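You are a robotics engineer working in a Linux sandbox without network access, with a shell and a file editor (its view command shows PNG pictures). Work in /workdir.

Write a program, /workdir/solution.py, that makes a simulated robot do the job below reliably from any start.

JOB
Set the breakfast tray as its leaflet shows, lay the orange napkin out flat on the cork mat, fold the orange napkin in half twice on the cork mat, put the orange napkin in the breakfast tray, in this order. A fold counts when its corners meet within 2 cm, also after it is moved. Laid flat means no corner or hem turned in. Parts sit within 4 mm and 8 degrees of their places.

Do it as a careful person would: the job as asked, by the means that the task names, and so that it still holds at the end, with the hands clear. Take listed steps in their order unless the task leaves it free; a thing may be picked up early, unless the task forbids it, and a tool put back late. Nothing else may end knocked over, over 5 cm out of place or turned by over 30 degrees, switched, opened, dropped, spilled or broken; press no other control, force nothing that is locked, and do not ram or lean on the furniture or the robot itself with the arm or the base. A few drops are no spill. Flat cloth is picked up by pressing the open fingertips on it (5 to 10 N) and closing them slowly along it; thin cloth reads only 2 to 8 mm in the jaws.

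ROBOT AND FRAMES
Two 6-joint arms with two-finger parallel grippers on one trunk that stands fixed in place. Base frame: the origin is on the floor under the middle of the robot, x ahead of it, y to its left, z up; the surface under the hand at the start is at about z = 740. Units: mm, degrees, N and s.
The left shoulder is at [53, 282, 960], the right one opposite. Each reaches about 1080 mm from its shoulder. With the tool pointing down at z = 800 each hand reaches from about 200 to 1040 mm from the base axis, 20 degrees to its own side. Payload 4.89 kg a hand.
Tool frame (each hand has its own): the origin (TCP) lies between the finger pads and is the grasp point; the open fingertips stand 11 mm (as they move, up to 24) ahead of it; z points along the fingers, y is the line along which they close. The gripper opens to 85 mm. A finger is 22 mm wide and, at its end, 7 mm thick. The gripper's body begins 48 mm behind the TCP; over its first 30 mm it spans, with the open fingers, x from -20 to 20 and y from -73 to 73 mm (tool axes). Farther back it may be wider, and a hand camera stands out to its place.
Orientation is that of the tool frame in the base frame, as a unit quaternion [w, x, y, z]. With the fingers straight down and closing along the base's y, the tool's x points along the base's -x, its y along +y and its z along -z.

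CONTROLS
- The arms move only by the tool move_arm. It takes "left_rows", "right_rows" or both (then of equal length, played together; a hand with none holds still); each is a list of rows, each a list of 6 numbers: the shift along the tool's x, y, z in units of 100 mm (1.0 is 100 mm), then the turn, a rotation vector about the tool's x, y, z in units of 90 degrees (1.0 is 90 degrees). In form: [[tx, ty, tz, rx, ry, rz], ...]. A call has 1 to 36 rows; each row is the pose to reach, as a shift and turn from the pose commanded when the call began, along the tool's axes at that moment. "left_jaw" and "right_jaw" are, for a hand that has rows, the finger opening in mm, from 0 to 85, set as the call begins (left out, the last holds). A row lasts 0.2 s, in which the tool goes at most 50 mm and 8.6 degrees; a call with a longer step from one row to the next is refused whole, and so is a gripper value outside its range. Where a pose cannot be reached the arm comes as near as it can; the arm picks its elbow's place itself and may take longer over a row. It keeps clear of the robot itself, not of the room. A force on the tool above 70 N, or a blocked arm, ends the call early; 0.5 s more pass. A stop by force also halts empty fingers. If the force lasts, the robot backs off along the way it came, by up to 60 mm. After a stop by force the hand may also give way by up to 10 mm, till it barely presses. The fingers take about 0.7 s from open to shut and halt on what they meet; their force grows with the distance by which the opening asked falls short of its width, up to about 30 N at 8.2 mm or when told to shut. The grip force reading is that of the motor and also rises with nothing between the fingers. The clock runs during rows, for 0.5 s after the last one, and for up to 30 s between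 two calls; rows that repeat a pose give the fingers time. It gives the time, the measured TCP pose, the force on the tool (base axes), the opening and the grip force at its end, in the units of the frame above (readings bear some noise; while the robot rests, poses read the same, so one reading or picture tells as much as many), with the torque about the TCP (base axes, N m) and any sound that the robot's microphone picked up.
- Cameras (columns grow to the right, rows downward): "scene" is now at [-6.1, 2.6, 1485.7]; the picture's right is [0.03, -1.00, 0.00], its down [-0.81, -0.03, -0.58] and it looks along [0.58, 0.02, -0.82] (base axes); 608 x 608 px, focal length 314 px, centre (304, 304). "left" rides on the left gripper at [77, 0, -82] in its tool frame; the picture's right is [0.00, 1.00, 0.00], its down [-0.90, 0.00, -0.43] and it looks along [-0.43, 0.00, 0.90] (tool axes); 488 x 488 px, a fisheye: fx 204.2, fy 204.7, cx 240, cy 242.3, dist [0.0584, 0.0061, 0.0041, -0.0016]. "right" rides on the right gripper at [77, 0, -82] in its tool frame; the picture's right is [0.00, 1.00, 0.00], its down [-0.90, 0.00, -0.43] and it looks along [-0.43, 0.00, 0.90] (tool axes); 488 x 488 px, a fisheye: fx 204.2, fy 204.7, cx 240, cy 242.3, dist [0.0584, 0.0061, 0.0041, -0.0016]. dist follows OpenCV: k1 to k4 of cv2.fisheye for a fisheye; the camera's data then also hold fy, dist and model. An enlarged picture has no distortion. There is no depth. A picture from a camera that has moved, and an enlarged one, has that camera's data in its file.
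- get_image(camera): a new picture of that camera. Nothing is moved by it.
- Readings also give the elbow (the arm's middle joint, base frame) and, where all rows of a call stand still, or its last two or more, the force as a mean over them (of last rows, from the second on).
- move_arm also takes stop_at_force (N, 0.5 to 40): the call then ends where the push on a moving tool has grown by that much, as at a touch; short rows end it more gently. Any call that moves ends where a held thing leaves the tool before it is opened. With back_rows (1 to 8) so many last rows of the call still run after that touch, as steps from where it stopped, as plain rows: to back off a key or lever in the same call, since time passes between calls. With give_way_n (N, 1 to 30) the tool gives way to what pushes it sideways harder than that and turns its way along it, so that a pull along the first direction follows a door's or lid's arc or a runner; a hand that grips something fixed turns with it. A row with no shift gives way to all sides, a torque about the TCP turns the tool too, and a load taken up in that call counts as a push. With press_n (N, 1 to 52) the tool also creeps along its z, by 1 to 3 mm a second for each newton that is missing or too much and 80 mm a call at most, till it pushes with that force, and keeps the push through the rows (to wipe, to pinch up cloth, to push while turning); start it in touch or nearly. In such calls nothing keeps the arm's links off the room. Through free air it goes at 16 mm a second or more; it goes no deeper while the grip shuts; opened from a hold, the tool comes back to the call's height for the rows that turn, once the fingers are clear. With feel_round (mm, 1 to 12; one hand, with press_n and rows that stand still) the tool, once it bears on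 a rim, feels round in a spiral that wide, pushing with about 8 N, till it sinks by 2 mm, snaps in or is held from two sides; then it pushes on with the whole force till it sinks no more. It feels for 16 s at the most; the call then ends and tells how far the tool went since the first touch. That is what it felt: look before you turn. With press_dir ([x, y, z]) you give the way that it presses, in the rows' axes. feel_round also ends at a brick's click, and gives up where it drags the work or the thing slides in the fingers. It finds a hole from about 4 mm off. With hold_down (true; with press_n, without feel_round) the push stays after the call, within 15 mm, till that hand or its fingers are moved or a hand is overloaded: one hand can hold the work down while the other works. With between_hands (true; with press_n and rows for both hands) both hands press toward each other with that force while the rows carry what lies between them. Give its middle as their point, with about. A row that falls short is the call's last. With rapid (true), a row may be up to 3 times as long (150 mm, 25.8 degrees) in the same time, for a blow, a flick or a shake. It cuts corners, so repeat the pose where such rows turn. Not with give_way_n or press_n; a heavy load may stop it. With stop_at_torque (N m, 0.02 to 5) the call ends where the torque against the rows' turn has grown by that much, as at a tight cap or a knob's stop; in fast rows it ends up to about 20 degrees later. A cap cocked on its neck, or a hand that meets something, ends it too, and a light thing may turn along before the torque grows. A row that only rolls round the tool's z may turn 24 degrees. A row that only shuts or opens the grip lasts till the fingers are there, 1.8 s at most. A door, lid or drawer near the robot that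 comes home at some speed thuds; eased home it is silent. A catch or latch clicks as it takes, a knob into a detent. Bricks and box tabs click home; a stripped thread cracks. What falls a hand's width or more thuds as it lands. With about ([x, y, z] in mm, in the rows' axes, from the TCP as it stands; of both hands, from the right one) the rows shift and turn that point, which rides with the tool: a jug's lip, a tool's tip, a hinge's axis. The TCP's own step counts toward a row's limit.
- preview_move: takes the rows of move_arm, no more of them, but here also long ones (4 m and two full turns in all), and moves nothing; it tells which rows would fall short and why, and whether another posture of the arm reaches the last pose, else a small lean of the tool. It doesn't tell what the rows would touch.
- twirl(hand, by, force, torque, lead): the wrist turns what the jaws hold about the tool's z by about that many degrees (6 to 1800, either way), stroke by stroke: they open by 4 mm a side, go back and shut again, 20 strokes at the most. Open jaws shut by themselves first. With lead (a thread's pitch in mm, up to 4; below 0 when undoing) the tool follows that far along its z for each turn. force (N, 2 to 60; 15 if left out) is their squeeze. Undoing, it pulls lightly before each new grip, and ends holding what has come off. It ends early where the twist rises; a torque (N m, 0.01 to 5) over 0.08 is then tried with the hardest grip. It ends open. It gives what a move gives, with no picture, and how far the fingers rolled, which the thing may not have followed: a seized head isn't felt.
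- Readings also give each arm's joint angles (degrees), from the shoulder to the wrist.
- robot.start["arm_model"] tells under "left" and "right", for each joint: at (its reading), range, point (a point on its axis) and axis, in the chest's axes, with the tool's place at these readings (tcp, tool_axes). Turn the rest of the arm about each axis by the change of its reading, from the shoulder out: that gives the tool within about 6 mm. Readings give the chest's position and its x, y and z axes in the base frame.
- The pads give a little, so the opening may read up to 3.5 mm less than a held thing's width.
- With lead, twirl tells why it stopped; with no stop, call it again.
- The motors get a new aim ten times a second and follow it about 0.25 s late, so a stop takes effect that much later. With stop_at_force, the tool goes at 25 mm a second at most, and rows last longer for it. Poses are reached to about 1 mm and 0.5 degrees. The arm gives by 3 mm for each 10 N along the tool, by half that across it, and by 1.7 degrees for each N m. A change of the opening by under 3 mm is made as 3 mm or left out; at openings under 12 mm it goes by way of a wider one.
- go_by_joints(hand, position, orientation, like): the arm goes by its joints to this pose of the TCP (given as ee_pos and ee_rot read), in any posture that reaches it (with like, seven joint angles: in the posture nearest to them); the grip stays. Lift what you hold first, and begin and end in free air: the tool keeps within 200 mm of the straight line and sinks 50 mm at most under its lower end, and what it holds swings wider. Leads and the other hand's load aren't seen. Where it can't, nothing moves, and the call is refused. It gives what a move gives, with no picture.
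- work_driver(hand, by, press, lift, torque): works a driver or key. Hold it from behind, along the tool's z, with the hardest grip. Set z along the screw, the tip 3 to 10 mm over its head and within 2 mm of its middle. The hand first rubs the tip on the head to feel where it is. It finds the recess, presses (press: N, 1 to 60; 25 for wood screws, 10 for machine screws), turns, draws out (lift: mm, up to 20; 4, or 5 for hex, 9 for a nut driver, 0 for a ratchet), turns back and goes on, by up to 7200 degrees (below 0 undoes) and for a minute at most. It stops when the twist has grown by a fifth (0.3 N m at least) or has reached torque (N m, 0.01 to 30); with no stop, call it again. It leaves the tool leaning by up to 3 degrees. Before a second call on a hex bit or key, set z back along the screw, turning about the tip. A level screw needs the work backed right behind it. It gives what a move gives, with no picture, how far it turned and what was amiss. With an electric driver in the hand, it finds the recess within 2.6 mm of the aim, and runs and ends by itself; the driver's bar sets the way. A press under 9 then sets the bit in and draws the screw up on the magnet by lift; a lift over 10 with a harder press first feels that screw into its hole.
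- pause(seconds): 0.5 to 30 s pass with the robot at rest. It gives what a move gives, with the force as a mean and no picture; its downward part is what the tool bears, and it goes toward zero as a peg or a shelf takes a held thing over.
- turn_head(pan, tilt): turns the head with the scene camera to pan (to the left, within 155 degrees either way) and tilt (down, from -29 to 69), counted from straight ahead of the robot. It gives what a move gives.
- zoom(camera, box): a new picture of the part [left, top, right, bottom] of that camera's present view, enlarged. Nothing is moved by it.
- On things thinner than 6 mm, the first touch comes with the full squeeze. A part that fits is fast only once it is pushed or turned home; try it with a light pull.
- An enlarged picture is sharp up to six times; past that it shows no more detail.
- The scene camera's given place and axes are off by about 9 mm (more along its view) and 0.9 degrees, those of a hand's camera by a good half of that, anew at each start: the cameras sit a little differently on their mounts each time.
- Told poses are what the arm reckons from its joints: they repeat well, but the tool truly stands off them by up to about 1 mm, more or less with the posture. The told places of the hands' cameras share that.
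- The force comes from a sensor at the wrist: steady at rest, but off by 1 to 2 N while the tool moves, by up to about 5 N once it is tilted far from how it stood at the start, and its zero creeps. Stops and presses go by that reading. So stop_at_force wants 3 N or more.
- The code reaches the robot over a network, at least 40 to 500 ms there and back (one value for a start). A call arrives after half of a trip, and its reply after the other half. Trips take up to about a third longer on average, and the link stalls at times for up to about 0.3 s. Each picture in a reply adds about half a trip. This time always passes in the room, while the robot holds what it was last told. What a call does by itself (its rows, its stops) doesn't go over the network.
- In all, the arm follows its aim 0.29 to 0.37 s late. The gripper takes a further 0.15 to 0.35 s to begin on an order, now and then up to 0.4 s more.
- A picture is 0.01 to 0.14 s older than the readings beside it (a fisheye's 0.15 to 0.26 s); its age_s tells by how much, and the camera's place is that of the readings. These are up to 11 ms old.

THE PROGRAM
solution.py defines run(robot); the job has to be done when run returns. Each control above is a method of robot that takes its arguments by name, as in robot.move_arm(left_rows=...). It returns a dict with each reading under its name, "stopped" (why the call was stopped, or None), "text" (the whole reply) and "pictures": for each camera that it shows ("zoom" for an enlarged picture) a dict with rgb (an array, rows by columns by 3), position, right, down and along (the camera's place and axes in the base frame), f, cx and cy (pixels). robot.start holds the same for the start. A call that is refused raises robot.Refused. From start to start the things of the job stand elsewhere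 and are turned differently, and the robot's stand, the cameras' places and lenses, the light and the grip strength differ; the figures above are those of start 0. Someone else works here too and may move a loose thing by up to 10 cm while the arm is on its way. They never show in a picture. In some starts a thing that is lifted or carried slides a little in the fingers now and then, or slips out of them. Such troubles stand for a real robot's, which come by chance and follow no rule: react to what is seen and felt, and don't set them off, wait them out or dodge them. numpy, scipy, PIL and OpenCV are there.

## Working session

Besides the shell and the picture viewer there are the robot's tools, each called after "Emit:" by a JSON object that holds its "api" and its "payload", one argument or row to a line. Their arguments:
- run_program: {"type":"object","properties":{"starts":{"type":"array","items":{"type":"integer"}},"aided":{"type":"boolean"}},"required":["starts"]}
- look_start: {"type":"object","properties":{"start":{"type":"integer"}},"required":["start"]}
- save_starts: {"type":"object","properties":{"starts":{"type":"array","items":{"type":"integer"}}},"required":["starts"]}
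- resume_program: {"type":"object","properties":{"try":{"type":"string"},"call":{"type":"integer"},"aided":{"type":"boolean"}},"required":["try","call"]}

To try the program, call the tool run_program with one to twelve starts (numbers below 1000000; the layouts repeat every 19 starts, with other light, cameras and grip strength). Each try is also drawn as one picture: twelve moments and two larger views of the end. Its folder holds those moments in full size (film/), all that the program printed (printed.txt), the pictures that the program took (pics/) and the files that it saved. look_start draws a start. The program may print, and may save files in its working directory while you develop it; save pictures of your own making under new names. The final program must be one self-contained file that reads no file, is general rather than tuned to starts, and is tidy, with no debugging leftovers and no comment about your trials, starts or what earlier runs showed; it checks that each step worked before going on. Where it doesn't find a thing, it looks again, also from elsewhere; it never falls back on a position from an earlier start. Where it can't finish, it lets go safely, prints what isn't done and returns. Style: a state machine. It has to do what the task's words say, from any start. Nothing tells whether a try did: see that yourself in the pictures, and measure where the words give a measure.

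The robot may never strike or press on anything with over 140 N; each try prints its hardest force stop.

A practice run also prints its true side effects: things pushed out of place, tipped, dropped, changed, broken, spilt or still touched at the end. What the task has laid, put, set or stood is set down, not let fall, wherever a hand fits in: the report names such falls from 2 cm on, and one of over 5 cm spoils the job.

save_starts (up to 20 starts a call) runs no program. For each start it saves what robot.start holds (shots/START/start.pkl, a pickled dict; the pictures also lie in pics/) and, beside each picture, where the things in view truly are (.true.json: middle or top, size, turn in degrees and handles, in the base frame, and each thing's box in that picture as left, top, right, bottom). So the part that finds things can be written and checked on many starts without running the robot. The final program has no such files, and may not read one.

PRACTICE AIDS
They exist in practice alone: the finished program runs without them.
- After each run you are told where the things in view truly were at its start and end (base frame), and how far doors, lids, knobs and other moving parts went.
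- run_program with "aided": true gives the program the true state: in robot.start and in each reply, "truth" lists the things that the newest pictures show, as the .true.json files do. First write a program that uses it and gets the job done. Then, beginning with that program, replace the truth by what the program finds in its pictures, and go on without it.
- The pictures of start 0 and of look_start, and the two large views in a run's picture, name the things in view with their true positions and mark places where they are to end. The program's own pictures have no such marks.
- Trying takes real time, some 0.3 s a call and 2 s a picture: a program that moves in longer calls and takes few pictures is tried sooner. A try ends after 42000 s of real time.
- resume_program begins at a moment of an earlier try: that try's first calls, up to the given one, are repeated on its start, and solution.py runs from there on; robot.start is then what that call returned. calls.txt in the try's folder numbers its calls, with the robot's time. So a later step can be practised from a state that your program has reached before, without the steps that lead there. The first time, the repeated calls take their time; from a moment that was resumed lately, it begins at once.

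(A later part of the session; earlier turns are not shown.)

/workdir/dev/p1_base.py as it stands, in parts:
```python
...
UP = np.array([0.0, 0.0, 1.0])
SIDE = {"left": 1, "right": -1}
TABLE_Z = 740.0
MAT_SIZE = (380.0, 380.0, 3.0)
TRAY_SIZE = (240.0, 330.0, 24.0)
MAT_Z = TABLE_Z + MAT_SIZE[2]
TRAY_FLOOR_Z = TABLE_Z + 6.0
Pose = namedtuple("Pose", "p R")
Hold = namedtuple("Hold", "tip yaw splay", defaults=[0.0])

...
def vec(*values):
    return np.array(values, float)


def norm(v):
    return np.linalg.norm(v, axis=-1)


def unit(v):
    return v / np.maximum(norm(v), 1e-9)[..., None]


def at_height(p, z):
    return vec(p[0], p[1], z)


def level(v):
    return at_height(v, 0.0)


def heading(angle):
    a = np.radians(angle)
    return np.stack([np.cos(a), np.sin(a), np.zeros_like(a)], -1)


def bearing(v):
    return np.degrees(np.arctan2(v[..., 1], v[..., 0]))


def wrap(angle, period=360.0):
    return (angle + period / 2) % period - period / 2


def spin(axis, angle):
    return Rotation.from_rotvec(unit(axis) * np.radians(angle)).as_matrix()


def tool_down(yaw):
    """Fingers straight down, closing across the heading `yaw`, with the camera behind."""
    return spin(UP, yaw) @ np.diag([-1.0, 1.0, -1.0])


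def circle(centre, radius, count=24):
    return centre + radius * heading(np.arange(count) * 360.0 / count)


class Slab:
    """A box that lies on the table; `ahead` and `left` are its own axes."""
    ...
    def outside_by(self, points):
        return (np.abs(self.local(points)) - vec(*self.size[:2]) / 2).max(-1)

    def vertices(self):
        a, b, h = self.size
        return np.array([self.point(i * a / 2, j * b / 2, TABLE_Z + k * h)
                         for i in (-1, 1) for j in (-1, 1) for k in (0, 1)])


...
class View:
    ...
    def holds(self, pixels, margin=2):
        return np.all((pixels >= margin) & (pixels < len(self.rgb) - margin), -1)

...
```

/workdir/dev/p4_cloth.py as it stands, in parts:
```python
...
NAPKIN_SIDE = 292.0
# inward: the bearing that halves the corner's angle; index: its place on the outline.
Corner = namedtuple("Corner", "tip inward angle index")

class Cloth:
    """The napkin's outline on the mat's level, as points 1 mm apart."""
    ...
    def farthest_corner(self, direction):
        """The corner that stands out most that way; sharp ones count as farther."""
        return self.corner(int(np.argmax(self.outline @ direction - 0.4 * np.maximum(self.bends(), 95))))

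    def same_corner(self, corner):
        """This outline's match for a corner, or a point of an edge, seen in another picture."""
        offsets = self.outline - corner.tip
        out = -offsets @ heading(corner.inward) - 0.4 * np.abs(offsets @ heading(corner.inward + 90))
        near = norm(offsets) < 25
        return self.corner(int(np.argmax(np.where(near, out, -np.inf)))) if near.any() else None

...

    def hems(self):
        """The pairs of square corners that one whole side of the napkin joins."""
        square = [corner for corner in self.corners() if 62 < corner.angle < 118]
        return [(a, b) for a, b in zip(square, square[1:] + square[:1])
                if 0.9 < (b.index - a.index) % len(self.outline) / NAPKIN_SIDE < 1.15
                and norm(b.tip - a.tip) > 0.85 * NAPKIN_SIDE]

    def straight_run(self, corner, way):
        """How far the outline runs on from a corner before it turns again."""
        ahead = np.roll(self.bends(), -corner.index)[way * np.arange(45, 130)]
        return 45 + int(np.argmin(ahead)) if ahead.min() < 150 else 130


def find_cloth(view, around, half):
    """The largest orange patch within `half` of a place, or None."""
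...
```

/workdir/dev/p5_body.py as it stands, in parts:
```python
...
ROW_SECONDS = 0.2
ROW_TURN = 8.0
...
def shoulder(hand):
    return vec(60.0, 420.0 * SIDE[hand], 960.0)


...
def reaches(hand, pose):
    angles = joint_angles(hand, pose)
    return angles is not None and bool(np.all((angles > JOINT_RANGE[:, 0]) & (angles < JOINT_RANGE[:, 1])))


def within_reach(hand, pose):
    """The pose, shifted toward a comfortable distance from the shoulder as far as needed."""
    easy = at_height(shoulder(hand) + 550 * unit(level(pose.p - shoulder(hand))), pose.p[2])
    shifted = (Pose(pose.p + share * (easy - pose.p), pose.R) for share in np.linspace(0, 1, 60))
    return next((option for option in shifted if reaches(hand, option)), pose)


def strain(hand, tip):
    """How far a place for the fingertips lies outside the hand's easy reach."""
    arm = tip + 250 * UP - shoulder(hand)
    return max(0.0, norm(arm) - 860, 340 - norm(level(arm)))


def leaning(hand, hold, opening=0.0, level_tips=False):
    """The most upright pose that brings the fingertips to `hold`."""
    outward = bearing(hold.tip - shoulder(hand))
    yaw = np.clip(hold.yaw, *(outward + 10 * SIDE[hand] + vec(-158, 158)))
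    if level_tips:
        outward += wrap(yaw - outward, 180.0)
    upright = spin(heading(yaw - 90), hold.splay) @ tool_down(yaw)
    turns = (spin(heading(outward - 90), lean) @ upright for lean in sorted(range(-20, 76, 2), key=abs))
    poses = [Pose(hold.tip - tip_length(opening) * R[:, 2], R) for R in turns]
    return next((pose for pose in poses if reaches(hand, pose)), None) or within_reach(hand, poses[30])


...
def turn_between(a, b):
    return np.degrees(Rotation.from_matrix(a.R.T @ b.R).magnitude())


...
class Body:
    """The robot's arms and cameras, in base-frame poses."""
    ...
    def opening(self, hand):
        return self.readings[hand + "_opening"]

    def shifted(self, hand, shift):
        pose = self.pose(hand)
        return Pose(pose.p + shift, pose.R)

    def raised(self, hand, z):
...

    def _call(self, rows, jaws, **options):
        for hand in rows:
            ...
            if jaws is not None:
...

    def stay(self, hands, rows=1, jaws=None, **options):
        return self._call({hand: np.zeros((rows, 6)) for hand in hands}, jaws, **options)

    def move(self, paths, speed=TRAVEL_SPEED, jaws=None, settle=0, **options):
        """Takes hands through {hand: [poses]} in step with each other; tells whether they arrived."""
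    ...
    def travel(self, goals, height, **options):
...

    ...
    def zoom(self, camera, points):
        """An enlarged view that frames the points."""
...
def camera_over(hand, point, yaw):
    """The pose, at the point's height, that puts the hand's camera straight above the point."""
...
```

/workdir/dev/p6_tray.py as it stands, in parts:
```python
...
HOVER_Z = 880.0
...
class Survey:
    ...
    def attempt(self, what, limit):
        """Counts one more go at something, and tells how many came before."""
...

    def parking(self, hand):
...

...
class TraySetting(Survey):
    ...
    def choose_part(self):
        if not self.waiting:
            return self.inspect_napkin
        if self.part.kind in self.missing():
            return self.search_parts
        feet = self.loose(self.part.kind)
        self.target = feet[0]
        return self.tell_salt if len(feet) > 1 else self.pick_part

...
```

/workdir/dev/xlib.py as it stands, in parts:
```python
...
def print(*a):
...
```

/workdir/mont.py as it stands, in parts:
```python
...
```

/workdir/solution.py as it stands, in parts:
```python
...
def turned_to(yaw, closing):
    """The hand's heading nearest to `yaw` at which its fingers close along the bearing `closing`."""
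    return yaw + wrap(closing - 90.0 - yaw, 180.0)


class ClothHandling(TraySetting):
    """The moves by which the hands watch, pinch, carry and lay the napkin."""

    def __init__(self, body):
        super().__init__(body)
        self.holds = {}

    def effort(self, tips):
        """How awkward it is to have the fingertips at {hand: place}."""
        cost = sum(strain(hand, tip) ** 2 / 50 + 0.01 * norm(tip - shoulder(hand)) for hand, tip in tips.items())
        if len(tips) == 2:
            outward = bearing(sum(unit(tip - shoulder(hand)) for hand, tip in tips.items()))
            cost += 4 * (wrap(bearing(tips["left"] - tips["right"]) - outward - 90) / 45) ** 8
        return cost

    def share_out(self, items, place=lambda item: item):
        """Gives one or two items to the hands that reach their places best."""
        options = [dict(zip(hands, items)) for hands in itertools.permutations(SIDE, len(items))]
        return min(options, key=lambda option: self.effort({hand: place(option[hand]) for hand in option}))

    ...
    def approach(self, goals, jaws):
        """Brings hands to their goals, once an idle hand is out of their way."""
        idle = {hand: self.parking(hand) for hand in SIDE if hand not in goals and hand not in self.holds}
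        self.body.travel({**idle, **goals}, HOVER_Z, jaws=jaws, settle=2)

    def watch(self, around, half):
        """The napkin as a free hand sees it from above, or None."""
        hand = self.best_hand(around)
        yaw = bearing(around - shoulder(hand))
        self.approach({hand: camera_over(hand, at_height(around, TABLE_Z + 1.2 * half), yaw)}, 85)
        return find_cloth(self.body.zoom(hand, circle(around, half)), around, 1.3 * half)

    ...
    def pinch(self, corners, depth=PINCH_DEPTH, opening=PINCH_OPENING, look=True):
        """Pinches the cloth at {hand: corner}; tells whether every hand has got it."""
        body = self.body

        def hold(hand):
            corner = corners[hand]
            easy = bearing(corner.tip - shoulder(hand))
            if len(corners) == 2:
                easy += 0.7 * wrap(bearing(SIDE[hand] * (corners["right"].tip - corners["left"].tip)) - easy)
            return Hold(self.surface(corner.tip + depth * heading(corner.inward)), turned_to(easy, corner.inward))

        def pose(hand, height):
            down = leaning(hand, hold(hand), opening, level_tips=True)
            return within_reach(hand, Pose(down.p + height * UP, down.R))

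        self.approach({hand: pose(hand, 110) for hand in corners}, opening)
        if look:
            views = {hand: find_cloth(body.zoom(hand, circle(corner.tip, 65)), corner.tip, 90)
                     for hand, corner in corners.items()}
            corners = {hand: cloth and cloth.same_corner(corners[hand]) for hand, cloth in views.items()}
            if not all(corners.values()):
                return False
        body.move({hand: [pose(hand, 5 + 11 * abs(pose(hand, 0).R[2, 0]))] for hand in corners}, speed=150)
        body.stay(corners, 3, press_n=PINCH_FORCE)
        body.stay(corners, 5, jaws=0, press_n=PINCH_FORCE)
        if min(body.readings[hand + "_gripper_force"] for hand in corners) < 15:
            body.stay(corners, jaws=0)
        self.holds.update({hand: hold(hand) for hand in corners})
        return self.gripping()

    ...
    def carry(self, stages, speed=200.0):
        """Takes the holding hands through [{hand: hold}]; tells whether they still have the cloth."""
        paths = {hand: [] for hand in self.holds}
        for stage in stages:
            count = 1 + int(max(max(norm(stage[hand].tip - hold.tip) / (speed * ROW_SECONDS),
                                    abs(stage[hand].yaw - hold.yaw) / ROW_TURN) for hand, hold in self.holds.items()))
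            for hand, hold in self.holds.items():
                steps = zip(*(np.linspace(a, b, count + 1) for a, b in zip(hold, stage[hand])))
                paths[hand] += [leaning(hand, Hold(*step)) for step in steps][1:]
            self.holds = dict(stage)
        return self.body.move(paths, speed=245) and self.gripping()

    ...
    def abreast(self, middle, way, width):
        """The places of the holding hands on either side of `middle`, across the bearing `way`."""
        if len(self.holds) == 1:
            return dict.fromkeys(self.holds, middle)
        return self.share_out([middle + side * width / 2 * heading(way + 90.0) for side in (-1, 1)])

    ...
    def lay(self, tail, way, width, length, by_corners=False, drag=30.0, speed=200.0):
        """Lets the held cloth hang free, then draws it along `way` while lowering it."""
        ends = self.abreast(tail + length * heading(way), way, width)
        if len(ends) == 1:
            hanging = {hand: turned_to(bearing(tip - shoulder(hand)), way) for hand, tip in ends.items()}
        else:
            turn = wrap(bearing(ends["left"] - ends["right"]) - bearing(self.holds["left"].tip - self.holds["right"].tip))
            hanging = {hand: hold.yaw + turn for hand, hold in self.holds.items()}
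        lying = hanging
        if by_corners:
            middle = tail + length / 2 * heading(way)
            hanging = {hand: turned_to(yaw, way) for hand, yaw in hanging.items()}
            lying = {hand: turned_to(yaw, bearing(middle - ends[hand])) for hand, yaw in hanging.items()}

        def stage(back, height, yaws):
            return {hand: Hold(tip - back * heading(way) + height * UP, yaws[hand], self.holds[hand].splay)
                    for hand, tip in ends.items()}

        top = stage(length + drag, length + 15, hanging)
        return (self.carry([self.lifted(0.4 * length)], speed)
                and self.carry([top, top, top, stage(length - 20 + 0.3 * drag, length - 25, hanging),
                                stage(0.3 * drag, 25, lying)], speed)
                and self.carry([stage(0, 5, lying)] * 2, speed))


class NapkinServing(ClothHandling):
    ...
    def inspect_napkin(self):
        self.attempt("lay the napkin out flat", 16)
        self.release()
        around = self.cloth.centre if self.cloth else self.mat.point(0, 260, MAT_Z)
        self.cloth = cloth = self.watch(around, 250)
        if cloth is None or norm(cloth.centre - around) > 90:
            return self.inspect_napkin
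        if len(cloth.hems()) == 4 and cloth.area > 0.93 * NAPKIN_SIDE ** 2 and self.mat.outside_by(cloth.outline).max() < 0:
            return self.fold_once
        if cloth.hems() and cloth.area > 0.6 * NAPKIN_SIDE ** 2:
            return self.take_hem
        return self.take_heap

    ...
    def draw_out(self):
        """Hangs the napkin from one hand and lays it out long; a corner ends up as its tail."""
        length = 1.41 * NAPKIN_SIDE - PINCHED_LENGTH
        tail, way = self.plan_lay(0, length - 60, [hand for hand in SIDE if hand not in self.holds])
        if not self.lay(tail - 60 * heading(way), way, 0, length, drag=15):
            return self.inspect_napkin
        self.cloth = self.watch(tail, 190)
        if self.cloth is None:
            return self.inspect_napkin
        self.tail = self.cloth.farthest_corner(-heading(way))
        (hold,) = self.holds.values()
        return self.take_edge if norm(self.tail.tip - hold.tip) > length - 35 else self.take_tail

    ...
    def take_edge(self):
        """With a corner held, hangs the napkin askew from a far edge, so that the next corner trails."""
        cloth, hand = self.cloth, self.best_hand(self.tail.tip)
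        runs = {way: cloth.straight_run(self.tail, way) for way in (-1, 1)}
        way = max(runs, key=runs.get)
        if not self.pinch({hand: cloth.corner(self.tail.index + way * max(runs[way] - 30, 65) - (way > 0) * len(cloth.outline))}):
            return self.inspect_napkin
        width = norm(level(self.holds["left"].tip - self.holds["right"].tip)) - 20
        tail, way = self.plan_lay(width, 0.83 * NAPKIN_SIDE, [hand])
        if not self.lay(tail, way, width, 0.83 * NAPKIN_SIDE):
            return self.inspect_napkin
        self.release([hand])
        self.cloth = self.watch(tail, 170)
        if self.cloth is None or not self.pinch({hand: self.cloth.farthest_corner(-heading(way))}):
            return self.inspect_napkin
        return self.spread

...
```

```bash
cd /workdir; ./lg 020_start0; python3 mont.py pics/m.png 3 400 runs/020_start0/c0*.jpg
```

```text
 nap [[592,49,744],[794,259,745],[794,264,751],[586,57,745]] 0.5 757.0
TEST 40 7 3 1.5
 [2 184.9s] l=21 l_jaw=40.0 r=21 r_jaw=40.0 | l [459,580,1119] o40.3 g0.1 | r [644,16,796] o40.3 g0.1 
 [3 186.2s] r=2 | r [646,15,770] o40.3 g0.1 
 [4 187.6s] press_n=7 r=3 | r [646,15,766] o40.7 g1.4 
 [5 189.1s] press_n=7 r=3 r_jaw=26.7 | r [651,20,767] o27.5 g0.6 
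 nap [[601,40,744],[794,259,745],[794,263,750],[590,54,744]] 0.49 757.0
 [6 191.1s] press_n=7 r=3 r_jaw=13.3 | r [656,25,768] o12.8 g0.6 
 nap [[608,36,746],[793,258,745],[793,263,750],[595,49,744]] 0.48 761.0
 [7 192.6s] press_n=7 r=3 r_jaw=0.0 | r [660,29,768] o5.2 g5.5 
 nap [[619,33,752],[793,258,745],[793,263,751],[601,46,744]] 0.47 767.0
 [8 194.5s] r=2 | r [672,43,793] o3.1 g29.8 
 nap [[634,44,771],[794,258,745],[793,263,751],[612,55,773]] 0.45 790.0
 [11 198.5s] r=11 | r [783,154,826] o3.1 g30.2 
 nap [[749,153,801],[794,258,745],[794,263,751],[722,163,811]] 0.28 820.0
 nap [[749,153,801],[794,258,745],[794,263,751],[722,163,810]] 0.28 820.0
 [13 201.2s] r=7 | r [812,184,777] o3.1 g29.7 
 nap [[776,188,752],[794,258,745],[794,263,751],[752,201,759]] 0.26 772.0
 nap [[776,188,752],[794,258,745],[794,263,751],[752,202,759]] 0.26 772.0
 [15 204.2s] r=1 r_jaw=50.0 | r [811,184,778] o50.4 g0.1 
 nap [[801,249,759],[794,259,744],[794,263,748],[796,266,756]] 0.27 765.0
 [16 205.8s] r=4 | r [811,184,834] o50.4 g0.1 
 [18 212.1s] r=25 r_jaw=85.0 l=25 l_jaw=85.0 | l [868,133,917] o84.8 g0.1 | r [459,-581,1124] o85.3 g0.1 
 -> cloth 5 area 0.267 [([689,167],89),([798,269],89),([899,159],85),([793,58],89)]
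RESULT x sides [144.1 150.4 155.7 151] gaps [1.9 4.1 1.6 0] | open 0.27 top 765.0 z [759. 744. 748. 756.] d01,12,23,30,02,13 [19.3 5.7 8.8 18. 19.1 14. ]
```

View /workdir/pics/m.png

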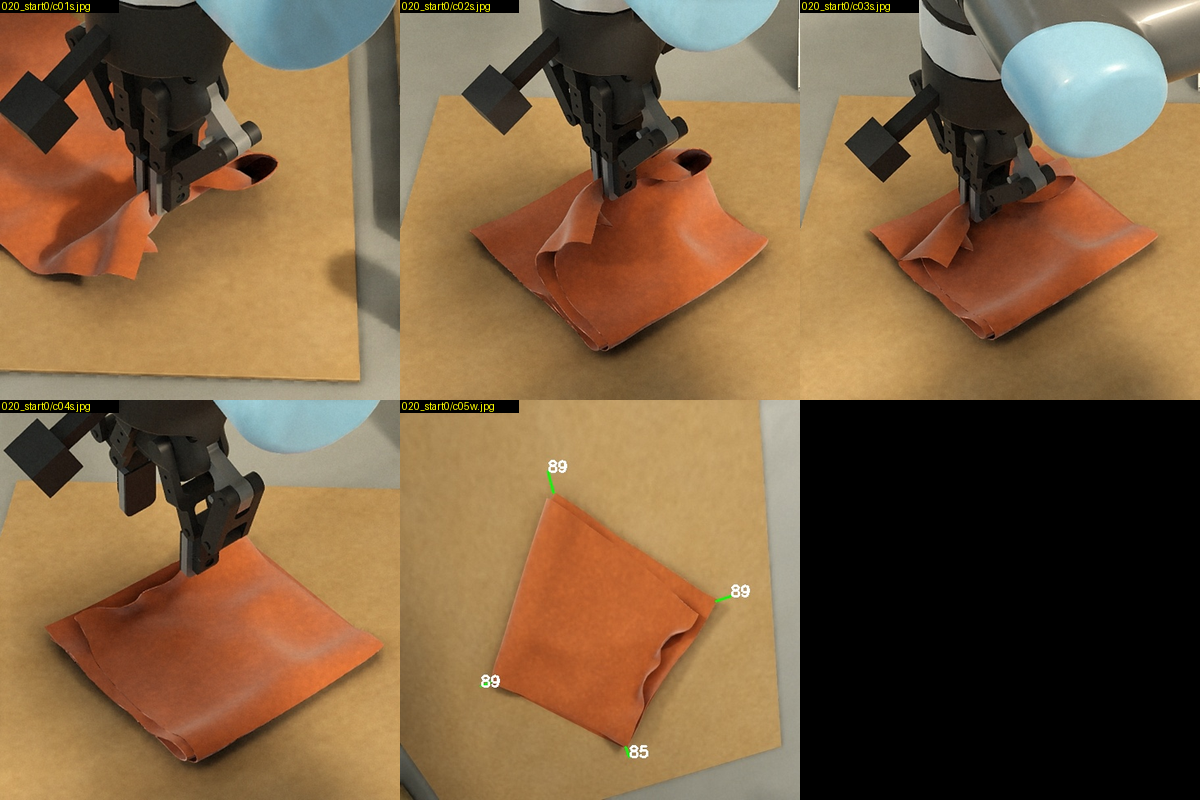

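```bash
cd /workdir
cp dev/p7_napkin.py dev/old_p7.txt
python3 - <<'E'
s=open('dev/p5_body.py').read()
s=s.replace('''    def stay(self, hands, rows=1, jaws=None, **options):
        return self._call({hand: np.zeros((rows, 6)) for hand in hands}, jaws, **options)
''','''    def nudge(self, shifts, rows=1, jaws=None, **options):
        """Shifts hands by {hand: vector} from where they were last told to be."""
        ends = {hand: np.r_[shift @ self.pose(hand).R / 100, 0, 0, 0] for hand, shift in shifts.items()}
        return self._call({hand: np.linspace(0, end, rows + 1)[1:] for hand, end in ends.items()}, jaws, **options)

    def stay(self, hands, rows=1, jaws=None, **options):
        return self.nudge(dict.fromkeys(hands, np.zeros(3)), rows, jaws, **options)
''')
s=s.replace('''    upright = spin(heading(yaw - 90), hold.splay) @ tool_down(yaw)
    turns = (spin(heading(outward - 90), lean) @ upright for lean''','''    turns = (spin(heading(outward - 90), lean) @ tool_down(yaw) for lean''')
open('dev/p5_body.py','w').write(s)
s=open('dev/p1_base.py').read()
s=s.replace('Hold = namedtuple("Hold", "tip yaw splay", defaults=[0.0])','Hold = namedtuple("Hold", "tip yaw")')
open('dev/p1_base.py','w').write(s)
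s=open('dev/p4_cloth.py').read()
s=s.replace('''Corner = namedtuple("Corner", "tip inward angle index")''','''Corner = namedtuple("Corner", "tip inward angle index", defaults=(180.0, 0))''')
a=s.index('    def hems(self):'); b=s.index('    def straight_run')
s=s[:a]+'''    def sides(self):
        frame = self.frame()
        return np.stack([frame, np.roll(frame, -1, axis=0)], 1)

    def measures(self, short, long, bluntness):
        """Whether the outline is a rectangle with sides in these ranges and no corner cut off by more."""
        frame = self.frame()
        lengths = np.sort(norm(frame - np.roll(frame, 1, axis=0)))
        return (short[0] < lengths[0] and lengths[1] < short[1] and long[0] < lengths[2] and lengths[3] < long[1]
                and abs(norm(frame[0] - frame[2]) - norm(frame[1] - frame[3])) < 20
                and max(map(self.gap_to, frame)) < bluntness
                and self.area > 0.96 * cv2.contourArea(np.float32(frame[:, :2])))

    def edge(self, side, along):
        """The point of a side that lies `along` from its first end, as a place to pinch."""
        point, across = side[0] + along * unit(side[1] - side[0]), bearing(side[1] - side[0]) + 90.0
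        inward = bearing(self.centre - side.mean(0))
        return Corner(self.outline[np.argmin(norm(self.outline - point))], inward + wrap(across - inward, 180.0))

    def hems(self):
        """The sides that run straight for the napkin's whole length."""
        return [side for side in self.sides() if abs(norm(side[1] - side[0]) - NAPKIN_SIDE) < 22
                and max(map(self.gap_to, np.linspace(*side, 9)[1:-1])) < 8]

'''+s[b:]
open('dev/p4_cloth.py','w').write(s)
E
cat > dev/p7_napkin.py <<'E'

PINCH_OPENING = 50.0
EDGE_OPENING = 40.0
PINCH_MARGIN = 4.5
PINCH_FORCE = 7.0
HEM_INSET = 40.0
RIDGE = 16.0
LOWER_HALF_EXTRA = 8.0
FLAP_OVERSHOOT = 3.0


def turned_to(yaw, closing):
    """The hand's heading nearest to `yaw` at which its fingers close along the bearing `closing`."""
    return yaw + wrap(closing - 90.0 - yaw, 180.0)


class ClothHandling(TraySetting):
    """The moves by which the hands watch, pinch, carry and lay the napkin."""

    def __init__(self, body):
        super().__init__(body)
        self.holds = {}

    def effort(self, tips):
        """How awkward it is to have the fingertips at {hand: place}."""
        cost = sum(strain(hand, tip) ** 2 / 50 + 0.01 * norm(tip - shoulder(hand)) for hand, tip in tips.items())
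        if len(tips) == 2:
            outward = bearing(sum(unit(tip - shoulder(hand)) for hand, tip in tips.items()))
            cost += 4 * (wrap(bearing(tips["left"] - tips["right"]) - outward - 90) / 45) ** 8
        return cost

    def share_out(self, items, place=lambda item: item):
        """Gives one or two items to the hands that reach their places best."""
        options = [dict(zip(hands, items)) for hands in itertools.permutations(SIDE, len(items))]
        return min(options, key=lambda option: self.effort({hand: place(option[hand]) for hand in option}))

    def best_hand(self, *places):
        return min((hand for hand in SIDE if hand not in self.holds),
                   key=lambda hand: sum(self.effort({hand: place}) for place in places))

    def approach(self, goals, jaws):
        """Brings hands to their goals, once an idle hand is out of their way."""
        idle = {hand: self.parking(hand) for hand in SIDE if hand not in goals and hand not in self.holds}
        return (self.body.travel({**idle, **goals}, HOVER_Z, jaws=jaws, settle=2)
                or all(self.body.travel(group, HOVER_Z, settle=2) for group in (idle, goals) if group))

    def watch(self, around, half):
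        """The napkin as a free hand sees it from above, or None."""
        hand = self.best_hand(around)
        yaw = bearing(around - shoulder(hand))
        self.approach({hand: camera_over(hand, at_height(around, TABLE_Z + 1.2 * half), yaw)}, 85)
        return find_cloth(self.body.zoom(hand, circle(around, half)), around, 1.3 * half)

    def surface(self, point):
        return at_height(point, MAT_Z if self.mat.outside_by(point) < 0
                         else TRAY_FLOOR_Z if self.tray.outside_by(point) < 0 else TABLE_Z)

    def pinch(self, corners, opening=PINCH_OPENING, at_edge=True, look=False):
        """Pinches the cloth at {hand: corner}; tells whether every hand has got it.

        At an edge the inner finger pins the cloth while the outer one sweeps all its layers into the jaws.
        Elsewhere both fingers gather the top layer alone.
        """
        body = self.body
        sweep, steps = (opening / 2, 3) if at_edge else (0.0, 1)

        def hold(hand, further=0.0):
            corner = corners[hand]
            easy = bearing(corner.tip - shoulder(hand))
            if len(corners) == 2:
                easy += 0.7 * wrap(bearing(SIDE[hand] * (corners["right"].tip - corners["left"].tip)) - easy)
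            depth = at_edge * (sweep - PINCH_MARGIN) + further
            return Hold(self.surface(corner.tip + depth * heading(corner.inward)), turned_to(easy, corner.inward))

        def pose(hand, height):
            down = leaning(hand, hold(hand), opening, level_tips=True)
            outer_finger_down = spin(heading(corners[hand].inward - 90), 1.5 * at_edge)
            return within_reach(hand, Pose(down.p + (height + 11 * abs(down.R[2, 0])) * UP, outer_finger_down @ down.R))

        if not self.approach({hand: pose(hand, 110 if look else 45) for hand in corners}, opening):
            return False
        if look:
            views = {hand: find_cloth(body.zoom(hand, circle(corner.tip, 65)), corner.tip, 90)
                     for hand, corner in corners.items()}
            corners = {hand: cloth and cloth.same_corner(corners[hand]) for hand, cloth in views.items()}
        if not (all(corners.values()) and body.move({hand: [pose(hand, 5)] for hand in corners}, speed=120)):
            return False
        body.stay(corners, 3, press_n=PINCH_FORCE)
        for jaws in np.linspace(opening, 0, steps + 1)[1:]:
            body.nudge({hand: sweep / steps * heading(corner.inward) for hand, corner in corners.items()},
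                       3, jaws, press_n=PINCH_FORCE)
        self.holds.update({hand: hold(hand, sweep) for hand in corners})
        return self.gripping()

    def gripping(self):
        return all(self.body.opening(hand) > 0.4 for hand in self.holds)

    def carry(self, stages, speed=200.0):
        """Takes the holding hands through [{hand: hold}]; tells whether they still have the cloth."""
        paths = {hand: [] for hand in self.holds}
        for stage in stages:
            count = 1 + int(max(max(norm(stage[hand].tip - hold.tip) / (speed * ROW_SECONDS),
                                    abs(stage[hand].yaw - hold.yaw) / ROW_TURN) for hand, hold in self.holds.items()))
            for hand, hold in self.holds.items():
                steps = zip(*(np.linspace(now, then, count + 1) for now, then in zip(hold, stage[hand])))
                paths[hand] += [leaning(hand, Hold(*step)) for step in steps][1:]
            self.holds = dict(stage)
        return self.body.move(paths, speed=245) and self.gripping()

    def lifted(self, height):
        return {hand: Hold(at_height(hold.tip, MAT_Z + height), hold.yaw) for hand, hold in self.holds.items()}

    def release(self, hands=SIDE):
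        """Lowers the hands that still carry cloth, opens them, and lifts them off."""
        body = self.body
        hands = [hand for hand in hands if self.holds.pop(hand, None)]
        drops = {hand: MAT_Z + 50 - body.pose(hand).p[2] for hand in hands if body.opening(hand) > 0.4}
        if any(drop < -10 for drop in drops.values()):
            body.move({hand: [within_reach(hand, body.shifted(hand, drop * UP))] for hand, drop in drops.items()}, 150)
        if hands:
            body.stay(hands, 2, jaws=PINCH_OPENING)
            body.move({hand: [body.raised(hand, HOVER_Z - 50)] for hand in hands}, speed=100)

    def stroke(self, starts, ways, length, height, opening):
        """Brushes the cloth with the fingers from {hand: hold} along {hand: bearing}, just clear of it."""
        def pose(hand, along):
            tip, yaw = starts[hand]
            hold = Hold(at_height(tip + along * heading(ways[hand]), MAT_Z + height), yaw)
            pose = leaning(hand, hold, opening)
            return Pose(pose.p + np.abs(pose.R[2, :2]) @ (11, opening / 2 + 7) * UP, pose.R)

        self.body.move({hand: [pose(hand, 0), pose(hand, length)] for hand in starts}, speed=50)

    def abreast(self, middle, way, width):
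        """The places of the holding hands on either side of `middle`, across the bearing `way`."""
        if len(self.holds) == 1:
            return dict.fromkeys(self.holds, middle)
        return self.share_out([middle + side * width / 2 * heading(way + 90.0) for side in (-1, 1)])

    def lay_effort(self, tail, way, width, length, drag):
        ends = self.abreast(tail + length * heading(way), way, width)
        starts = {hand: tip + (length + 15) * UP - (length + drag) * heading(way) for hand, tip in ends.items()}
        local = self.mat.local(np.array([*ends.values(), *starts.values()]))
        astray = np.maximum(np.maximum((-195, -195) - local, local - (210, 380)), 0)
        return self.effort(ends) + self.effort(starts) / 2 + np.sum(astray ** 2) / 10

    def plan_lay(self, width, length, worker, doubt=0.0):
        """Where to leave the cloth's tail, give or take `doubt`, for the worker hand, and which way to draw it."""
        def cost(option):
            tail, way = option
            ends = self.abreast(tail + length * heading(way), way, width)
            tails = tail + np.outer((-doubt - 25, doubt + 60), heading(way))
            return (self.lay_effort(tail - doubt * heading(way), way, width, length + doubt, 30)
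                    + 3 * self.effort({**ends, worker: tail}) + 0.05 * norm(tail - self.mat.centre)
                    + np.maximum(self.mat.outside_by(tails), 0).sum())

        spots = itertools.product(range(-120, 121, 40), repeat=2)
        return min(((self.mat.point(*spot, MAT_Z), self.mat.yaw + turn)
                    for spot in spots for turn in range(0, 360, 15)), key=cost)

    def lay(self, tail, way, width, length, drag=30.0, speed=200.0, by_corners=False):
        """Lets the held cloth hang free, then draws it along `way` while lowering it."""
        ends = self.abreast(tail + length * heading(way), way, width)
        if len(ends) == 1:
            hanging = {hand: turned_to(bearing(tip - shoulder(hand)), way) for hand, tip in ends.items()}
        else:
            turn = wrap(bearing(ends["left"] - ends["right"]) - bearing(self.holds["left"].tip - self.holds["right"].tip))
            hanging = {hand: hold.yaw + turn for hand, hold in self.holds.items()}
        lying = hanging
        if by_corners:
            middle = tail + length / 2 * heading(way)
            hanging = {hand: turned_to(yaw, way) for hand, yaw in hanging.items()}
            lying = {hand: turned_to(yaw, bearing(middle - ends[hand])) for hand, yaw in hanging.items()}

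        def stage(back, height, yaws):
            return {hand: Hold(tip - back * heading(way) + height * UP, yaws[hand]) for hand, tip in ends.items()}

        top = stage(length + drag, length + 15, hanging)
        return (self.carry([self.lifted(0.4 * length)], speed)
                and self.carry([top, top, top, stage(length - 20 + 0.3 * drag, length - 25, hanging),
                                stage(0.3 * drag, 25, lying)], speed)
                and self.carry([stage(0, 5, lying)] * 2, speed))


class NapkinSpreading(ClothHandling):
    """States that lay the napkin out flat on the mat."""

    def __init__(self, body):
        super().__init__(body)
        self.cloth = self.expected = self.tail = None

    def find_napkin(self):
        tries = self.attempt("find the napkin", 8)
        self.release()
        cloth = self.watch(self.mat.point(0, (260, 0, -300, 400)[tries % 4], MAT_Z), 300)
        if cloth is None:
            return self.find_napkin
        self.expected = cloth.centre
        return self.inspect_napkin

    def inspect_napkin(self):
        self.attempt("lay the napkin out flat", 24)
        self.release()
        self.cloth = cloth = self.watch(self.expected, 250)
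        if cloth is None:
            return self.find_napkin
        self.expected, moved = cloth.centre, norm(cloth.centre - self.expected)
        if moved > 80:
            return self.inspect_napkin
        whole = (NAPKIN_SIDE - 11, NAPKIN_SIDE + 11)
        if cloth.measures(whole, whole, 9) and self.mat.outside_by(cloth.outline).max() < -3:
            return self.fold_once
        return self.take_hem if cloth.area > 0.7 * NAPKIN_SIDE ** 2 and cloth.hems() else self.take_heap

    def take_heap(self):
        hand = self.best_hand(self.cloth.centre)
        middle = Corner(self.cloth.centre, bearing(self.cloth.centre - shoulder(hand)) + 90)
        return self.draw_out if self.pinch({hand: middle}, 45, at_edge=False) else self.inspect_napkin

    def draw_out(self):
        """Hangs the napkin from one hand and lays it out long; a corner ends up as its tail."""
        length = 1.41 * NAPKIN_SIDE - 40
        (holder,), (worker,) = self.holds, set(SIDE) - set(self.holds)
        tail, way = self.plan_lay(0, length - 60, worker, doubt=60)
        self.expected = tail + 100 * heading(way)
        if not self.lay(tail - 60 * heading(way), way, 0, length, drag=15):
            return self.inspect_napkin
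        self.cloth = self.watch(tail + 20 * heading(way), 200)
        if self.cloth is None:
            return self.inspect_napkin
        self.tail = self.cloth.farthest_corner(-heading(way))
        return self.take_edge if norm(self.tail.tip - self.holds[holder].tip) > length - 40 else self.take_tail

    def take_tail(self):
        self.attempt("get hold of a corner of the napkin", 20)
        self.release()
        got = self.pinch({self.best_hand(self.tail.tip): self.tail}, look=True)
        return self.draw_out if got else self.inspect_napkin

    def take_edge(self):
        """With a corner held, hangs the napkin askew from a far edge, so that the next corner trails."""
        cloth, hand = self.cloth, self.best_hand(self.tail.tip)
        runs = {way: cloth.straight_run(self.tail, way) for way in (-1, 1)}
        way = max(runs, key=runs.get)
        edge = cloth.corner((self.tail.index + way * max(runs[way] - 30, 65)) % len(cloth.outline))
        if not self.pinch({hand: edge}, look=True):
            return self.inspect_napkin
        width = norm(level(self.holds["left"].tip - self.holds["right"].tip)) - 5
        tail, way = self.plan_lay(width, 0.83 * NAPKIN_SIDE, hand)
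        self.expected = tail + 140 * heading(way)
        if not self.lay(tail, way, width, 0.83 * NAPKIN_SIDE):
            return self.inspect_napkin
        self.release([hand])
        self.cloth = self.watch(tail, 170)
        if self.cloth and self.pinch({hand: self.cloth.farthest_corner(-heading(way))}, look=True):
            inset = (PINCH_OPENING - PINCH_MARGIN) / 1.5
            self.spread(NAPKIN_SIDE - 2 * inset, NAPKIN_SIDE - inset, by_corners=True)
        return self.inspect_napkin

    def take_hem(self):
        options = [self.share_out([self.cloth.edge(side, HEM_INSET) for side in (hem, hem[::-1])], lambda edge: edge.tip)
                   for hem in self.cloth.hems()]
        edges = min(options, key=lambda option: self.effort({hand: option[hand].tip for hand in option}))
        if self.pinch(edges, EDGE_OPENING):
            self.spread(norm(edges["left"].tip - edges["right"].tip), NAPKIN_SIDE - EDGE_OPENING + PINCH_MARGIN)
        return self.inspect_napkin

    def spread(self, width, length, by_corners=False):
        """Lays the napkin square on the mat by the side that the hands hold, and brushes that side out."""
        self.expected = middle = self.mat.point(-15, 0, MAT_Z)
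        lays = [(middle - NAPKIN_SIDE / 2 * heading(way), way, width, length, 60)
                for way in self.mat.yaw + np.arange(0, 360, 90)]
        lay = min(lays, key=lambda lay: self.lay_effort(*lay))
        if self.lay(*lay, by_corners=by_corners):
            holds, self.holds = self.holds, {}
            self.body.stay(holds, jaws=PINCH_OPENING)
            ways = {hand: bearing(hold.tip - middle) if by_corners else lay[1] for hand, hold in holds.items()}
            self.stroke(holds, ways, 75, 2.5, PINCH_OPENING)


class NapkinServing(NapkinSpreading):
    """States that fold the napkin and put it in the tray."""

    def __init__(self, body):
        super().__init__(body)
        self.closed_side = None

    def fold_once(self):
        """Pinches up both ends of the fold line, and lays the two hanging halves down on each other."""
        middles = self.cloth.sides().mean(1)
        ends = min((self.share_out(line) for line in (middles[0::2], middles[1::2])), key=self.effort)
        across = ends["left"] - ends["right"]
        inset, half = 7.0, NAPKIN_SIDE / 2

        def cost(lay):
            crease = lay[0] + half * heading(lay[1])
            overhang = self.mat.outside_by(Slab((half, NAPKIN_SIDE, 0), *(lay[0] + crease)[:2] / 2, lay[1]).vertices())
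            return (self.lay_effort(*lay) + 4 * self.effort({"right": crease}) + 30 * max(overhang.max() + 15, 0)
                    + 0.3 * abs(self.tray.local(crease)[0]) + 1000 * max(heading(lay[1]) @ self.tray.left, 0))

        forward = self.mat.yaw + 90 * round(wrap(bearing(across) - 90 - self.mat.yaw) / 90)
        lay = min(((self.mat.point(*spot, MAT_Z), way, norm(across) - 2 * inset, half - RIDGE, 70)
                   for spot in itertools.product(range(-160, 161, 20), repeat=2) for way in (forward, forward + 180)),
                  key=cost)
        tail, way = lay[:2]
        closing = way + wrap(bearing(across) - 90 - way, 180.0)
        grips = {hand: Corner(end - SIDE[hand] * inset * unit(across) - LOWER_HALF_EXTRA / 2 * heading(closing), closing)
                 for hand, end in ends.items()}
        if not (self.pinch(grips, EDGE_OPENING, at_edge=False) and self.lay(*lay, speed=120)):
            return self.inspect_napkin
        self.release()
        self.closed_side, self.expected = heading(way), tail + half / 2 * heading(way)
        self.cloth = self.watch(self.expected, 210)
        folded = self.cloth and self.cloth.measures((half - 9, half + 6), (NAPKIN_SIDE - 11, NAPKIN_SIDE + 14), 12)
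        return self.fold_twice if folded else self.inspect_napkin

    def fold_twice(self):
        """Takes one end of the folded strip by its middle, and turns it over onto the other end."""
        ends = sorted(self.cloth.sides(), key=lambda side: norm(side[1] - side[0]))[:2]
        ends = [side[np.argsort(side @ self.closed_side)] for side in ends]
        first, last = sorted((self.cloth.edge(side, 68) for side in ends),
                             key=lambda edge: (self.tray.left + 0.3 * self.tray.ahead) @ edge.tip)
        goal = last.tip + (EDGE_OPENING - PINCH_MARGIN - FLAP_OVERSHOOT) * heading(last.inward)
        hand = self.best_hand(first.tip, goal)
        if not self.pinch({hand: first}, EDGE_OPENING):
            return self.inspect_napkin
        start, yaw = self.holds[hand]
        arc = [{hand: Hold(start + share * (goal - start) + height * UP, yaw)}
               for share, height in ((0.08, 30), (0.35, 95), (0.6, 100), (0.8, 60), (0.95, 25), (1, 8), (1, 8))]
        if not (self.carry(arc[:1], 100) and self.carry(arc[1:4], 100) and self.carry(arc[4:], 80)):
            return self.inspect_napkin
        self.release()
        self.closed_side = unit(self.closed_side + heading(last.inward))
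        self.expected = last.tip + NAPKIN_SIDE / 4 * heading(last.inward)
        self.flatten(hand, min(self.cloth.frame(), key=lambda corner: corner @ self.closed_side))
        return self.check_square

    def flatten(self, hand, corner):
        """Brushes the loose corners outward with shut fingers, and presses them down."""
        out = bearing(-self.closed_side)
        start = Hold(corner - 70 * heading(out), turned_to(bearing(corner - shoulder(hand)), out))
        self.body.travel({hand: leaning(hand, Hold(start.tip + 35 * UP, start.yaw))}, HOVER_Z - 50, jaws=0)
        self.stroke({hand: start}, {hand: out}, 63, 6, 0)
        self.body.stay([hand], 8, press_n=PINCH_FORCE)
        self.body.move({hand: [self.body.raised(hand, HOVER_Z - 70)]}, speed=60)

    def is_square(self):
        side = (NAPKIN_SIDE / 2 - 12, NAPKIN_SIDE / 2 + 12)
        return self.cloth is not None and self.cloth.measures(side, side, 16)

    def check_square(self):
        self.cloth = self.watch(self.expected, 160)
        return self.serve if self.is_square() else self.inspect_napkin

    def serve(self):
        """Draws the folded napkin by its closed corner, low over the rim and into the tray."""
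        self.attempt("put the napkin in the tray", 6)
        frame = self.cloth.frame()
        out = unit(max(frame, key=lambda corner: corner @ self.closed_side) - frame.mean(0))
        tip = frame.mean(0) + out * ((self.cloth.outline - frame.mean(0)) @ out).max()
        if self.pinch({"right": Corner(tip, bearing(-out))}, 48):
            start, yaw = self.holds["right"]
            final_yaw = yaw + wrap(self.tray.yaw - 90 - bearing(out))
            stages = [{"right": Hold(self.tray.point(0, left, MAT_Z + height), final_yaw)}
                      for left, height in ((270, 45), (120, 45), (40, 40), (-30, 12))
                      if left < max(self.tray.local(start)[1] - 50, 0)]
            if self.carry([self.lifted(20)], 100) and self.carry(stages, 80):
                self.closed_side = -self.tray.left
            self.expected = at_height(self.body.pose("right").p - 65 * self.closed_side, TRAY_FLOOR_Z)
        self.release()
        return self.check_served

    def check_served(self):
        self.cloth = self.watch(self.expected, 160)
        if not self.is_square():
            return self.inspect_napkin
        return self.serve if self.tray.outside_by(self.cloth.outline).max() > 0 else None
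E
sed -i 's/return self.inspect_napkin$/return self.find_napkin/' dev/p6_tray.py; grep -n find_napkin dev/p6_tray.py
cat dev/t8.py dev/tl.py; ls shots | head -30; python3 - <<'E'
import json,glob
for s in range(19):
    f=sorted(glob.glob(f'/workdir/shots/{s}/pics/*scene*.true.json'))
    if f:
        t=json.load(open(f[0])); t=t if isinstance(t,list) else t.get('things',t)
        print(s,[(x['name'][:6],[int(v) for v in (x.get('centre') or x.get('top') or x.get('middle'))[:2]]) for x in t if x['name'] in('cork mat','orange napkin')])
E
```

```text
96:            return self.find_napkin
exec(open('/workdir/dev/tl.py').read())
class B: readings={'head pan, tilt':[0,0]}
for m in ((463,125,0),(613,-25,0),(713,125,0),(813,175,0),(663,-486,-45)):
    j=NapkinServing(B); j.mat=Slab(MAT_SIZE,*m); print(m)
    for hs,w,l,n in ((['left'],0,310,['right']),(['right'],0,310,['left']),(SIDE,310,232,['left']),(SIDE,310,232,['right'])):
        j.holds=dict.fromkeys(hs); t0=time.time(); tail,way=j.plan_lay(w,l,n); ends=j.abreast(tail+l*heading(way),way,w)
        lean=lambda h,t:(lambda p:(int(np.degrees(np.arccos(-p.R[2,2]))),int(norm(p.p+24*p.R[:,2]-t))))(leaning(h,Hold(t,m[2])))
        L=l+(60 if w==0 else 0)
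        print('  ',list(hs),n,j.mat.local(tail),way-m[2],{h:(j.mat.local(t).round().tolist(),lean(h,t),lean(h,t+(L+25)*(UP-heading(way)))) for h,t in ends.items()},lean(n[0],tail),round(time.time()-t0,2))
import pickle,time,glob,json,sys,os
for f in sorted(glob.glob('/workdir/dev/p[1-8]_*.py')): exec(compile(open(f).read(),f,'exec'))
np.set_printoptions(precision=1, suppress=True, linewidth=200)
def T(truth,n,key='centre'): return next(t for t in truth if t['name']==n and key in t)
def loadpic(f):
    p={k:(np.array(v) if isinstance(v,list) else v) for k,v in json.load(open(f[:-4]+'.json')).items()}; p['rgb']=cv2.imread(f)[...,::-1].copy(); return p
def grid(ims,cols,out='/workdir/pics/m.png',size=None):
    if size: ims=[cv2.resize(i,(size,size*i.shape[0]//i.shape[1]),interpolation=cv2.INTER_AREA) for i in ims]
    ims=list(ims)+[np.zeros_like(ims[0])]*(-len(ims)%cols)
    cv2.imwrite(out,np.vstack([np.hstack(ims[i:i+cols]) for i in range(0,len(ims),cols)])[...,::-1])
0
1
10
11
12
13
14
15
16
17
18
19
2
3
4
5
6
7
8
9
0 [('orange', [728, 420]), ('cork m', [763, 125])]
1 [('orange', [657, 454]), ('cork m', [663, 175])]
2 [('orange', [592, 258]), ('cork m', [613, -25])]
3 [('orange', [789, 429]), ('cork m', [713, 125])]
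4 [('orange', [658, 467]), ('cork m', [663, 125])]
5 [('orange', [692, 333]), ('cork m', [713, 25])]
6 [('orange', [739, 422]), ('cork m', [763, 125])]
7 [('orange', [715, 349]), ('cork m', [713, 25])]
8 [('orange', [660, 465]), ('cork m', [663, 125])]
9 [('orange', [785, 366]), ('cork m', [813, 75])]
10 [('orange', [419, 458]), ('cork m', [463, 125])]
11 [('orange', [843, 474]), ('cork m', [813, 175])]
12 [('orange', [791, 414]), ('cork m', [813, 125])]
13 [('orange', [879, 426]), ('cork m', [813, 125])]
14 [('orange', [854, -250]), ('cork m', [663, -486])]
15 [('orange', [691, 272]), ('cork m', [663, -25])]
16 [('orange', [854, 369]), ('cork m', [813, 75])]
17 [('orange', [702, 375]), ('cork m', [713, 75])]
18 [('orange', [700, 451]), ('cork m', [713, 125])]
```

```bash
cd /workdir; cat > dev/t9.py <<'E'
exec(open('/workdir/dev/tl.py').read())
class Fake:
    def __init__(s):
        s.P={h:Pose(vec(600,300*SIDE[h],1050),tool_down(0)) for h in SIDE}; s.o=dict.fromkeys(SIDE,85.); s.start=s.read(); s.bad=0; s.lean=0
    def read(s):
        r={'head pan, tilt':[0,0],'stopped':None}
        for h,p in s.P.items():
            r[h+'_ee_pos']=p.p; r[h+'_ee_rot']=np.roll(Rotation.from_matrix(p.R).as_quat(),1); r[h+'_opening']=s.o[h]; r[h+'_gripper_force']=20
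        return r
    def move_arm(s,**k):
        for h in SIDE:
            if h+'_rows' in k:
                p=last=s.P[h]
                for r in np.array(k[h+'_rows']):
                    q=Pose(p.p+p.R@r[:3]*100,p.R@Rotation.from_rotvec(r[3:]*np.pi/2).as_matrix())
                    assert norm(q.p-last.p)<50.01 and turn_between(q,last)<8.6
                    s.bad+=not reaches(h,q); last=q; s.lean=max(s.lean,np.degrees(np.arccos(min(1,-q.R[2,2]))))
                s.P[h]=q
                if h+'_jaw' in k: s.o[h]=max(2,k[h+'_jaw'])
        return s.read()
def rect(c,a,b,yaw): return Cloth(np.array([Slab((1,1,1),c[0],c[1],yaw).point(i*a/2,j*b/2,MAT_Z) for i,j in ((1,1),(-1,1),(-1,-1),(1,-1))]))
for m in ((463,125,0),(613,-25,0),(713,125,0),(813,175,0),(663,-486,-45)):
    f=Fake(); j=NapkinServing(Body(f)); j.mat=Slab(MAT_SIZE,*m); j.tray=Slab(TRAY_SIZE,*j.mat.point(25,-385)[:2],m[2]); j.facing=.7*m[2]; print(m)
    for hs,w,l,n,d in ((['left'],0,310,'right',60),(['right'],0,310,'left',60),(SIDE,290,242,'left',0),(SIDE,290,242,'right',0)):
        j.holds=dict.fromkeys(hs); t0=time.time(); tail,way=j.plan_lay(w,l,n,d)
        print('  ',len(hs),n,j.mat.local(tail).round(),way-m[2],end=';')
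    j.holds={}; print()
    _lay=j.lay
    def lay(*a,**k): print('   lay',j.mat.local(a[0]).round(),a[1]-m[2],end=''); return _lay(*a,**k)
    j.lay=lay
    j.cloth=rect(j.mat.point(-15,0),292,292,m[2])
    for st,w in ((j.take_hem,None),(j.fold_once,lambda c,h:rect(c,146,292,bearing(j.closed_side))),(j.fold_twice,None),(j.check_square,lambda c,h:rect(c,146,146,m[2])),(j.serve,None),(j.check_served,lambda c,h:rect(c,146,146,m[2]+45))):
        j.watch=w; f.bad=f.lean=0; n=st(); print('  ',st.__name__,'->',n and n.__name__,'bad',f.bad,'lean',int(f.lean),j.mat.local(j.expected).round())
E
python3 dev/t9.py
```

```text
(463, 125, 0)
   1 right [-40. -40.] 90;   1 left [-120.   80.] 300;   2 left [-80.  80.] 345;   2 right [120. -40.] 165;
   lay [131.  -0.] 180   take_hem -> inspect_napkin bad 0 lean 1 [-15.  -0.]
   lay [140. -20.] 180   fold_once -> fold_twice bad 0 lean 0 [ 67. -20.]
   fold_twice -> check_square bad 0 lean 1 [72. 53.]
   check_square -> serve bad 0 lean 0 [72. 53.]
   serve -> check_served bad 0 lean 1 [  25. -350.]
   check_served -> None bad 0 lean 0 [  25. -350.]
(613, -25, 0)
   1 right [-40.  40.] 120;   1 left [-40.  80.] 240;   2 left [80. 40.] 195;   2 right [80. 80.] 165;
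   lay [131.  -0.] 180   take_hem -> inspect_napkin bad 0 lean 1 [-15.  -0.]
   lay [-120.  -20.] 0   fold_once -> fold_twice bad 0 lean 0 [-47. -20.]
   fold_twice -> check_square bad 0 lean 1 [-52.  53.]
   check_square -> serve bad 0 lean 0 [-52.  53.]
   serve -> check_served bad 0 lean 1 [  25. -350.]
   check_served -> None bad 0 lean 0 [  25. -350.]
(713, 125, 0)
   1 right [-40.  -0.] 120;   1 left [-120.   40.] 315;   2 left [-120.   80.] 345;   2 right [ 40. -40.] 180;
   lay [-161.   -0.] 0   take_hem -> inspect_napkin bad 0 lean 4 [-15.  -0.]
   lay [-120.  -20.] 0   fold_once -> fold_twice bad 0 lean 4 [-47. -20.]
   fold_twice -> check_square bad 0 lean 1 [-52.  53.]
   check_square -> serve bad 0 lean 0 [-52.  53.]
   serve -> check_served bad 0 lean 1 [  25. -350.]
   check_served -> None bad 0 lean 0 [  25. -350.]
(813, 175, 0)
   1 right [-120.  -40.] 105;   1 left [-120.   40.] 300;   2 left [-120.   40.] 330;   2 right [-120.  -80.] 15;
   lay [-161.   -0.] 0   take_hem -> inspect_napkin bad 1 lean 34 [-15.  -0.]
   lay [-20. -20.] 180   fold_once -> fold_twice bad 0 lean 34 [-93. -20.]
   fold_twice -> check_square bad 0 lean 1 [-88.  53.]
   check_square -> serve bad 0 lean 0 [-88.  53.]
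   serve -> check_served bad 0 lean 2 [  25. -350.]
   check_served -> None bad 0 lean 0 [  25. -350.]
(663, -486, -45)
   1 right [-120.   80.] 105;   1 left [-120.  120.] 300;   2 left [-80. 120.] 255;   2 right [-40.  80.] 90;
   lay [-15. 146.] 270   take_hem -> inspect_napkin bad 9 lean 40 [-15.  -0.]
   lay [-20. 160.] 270   fold_once -> fold_twice bad 0 lean 27 [-20.  87.]
   fold_twice -> check_square bad 0 lean 2 [53. 92.]
   check_square -> serve bad 0 lean 0 [53. 92.]
   serve -> check_served bad 0 lean 1 [  25. -350.]
   check_served -> None bad 0 lean 0 [  25. -350.]
```

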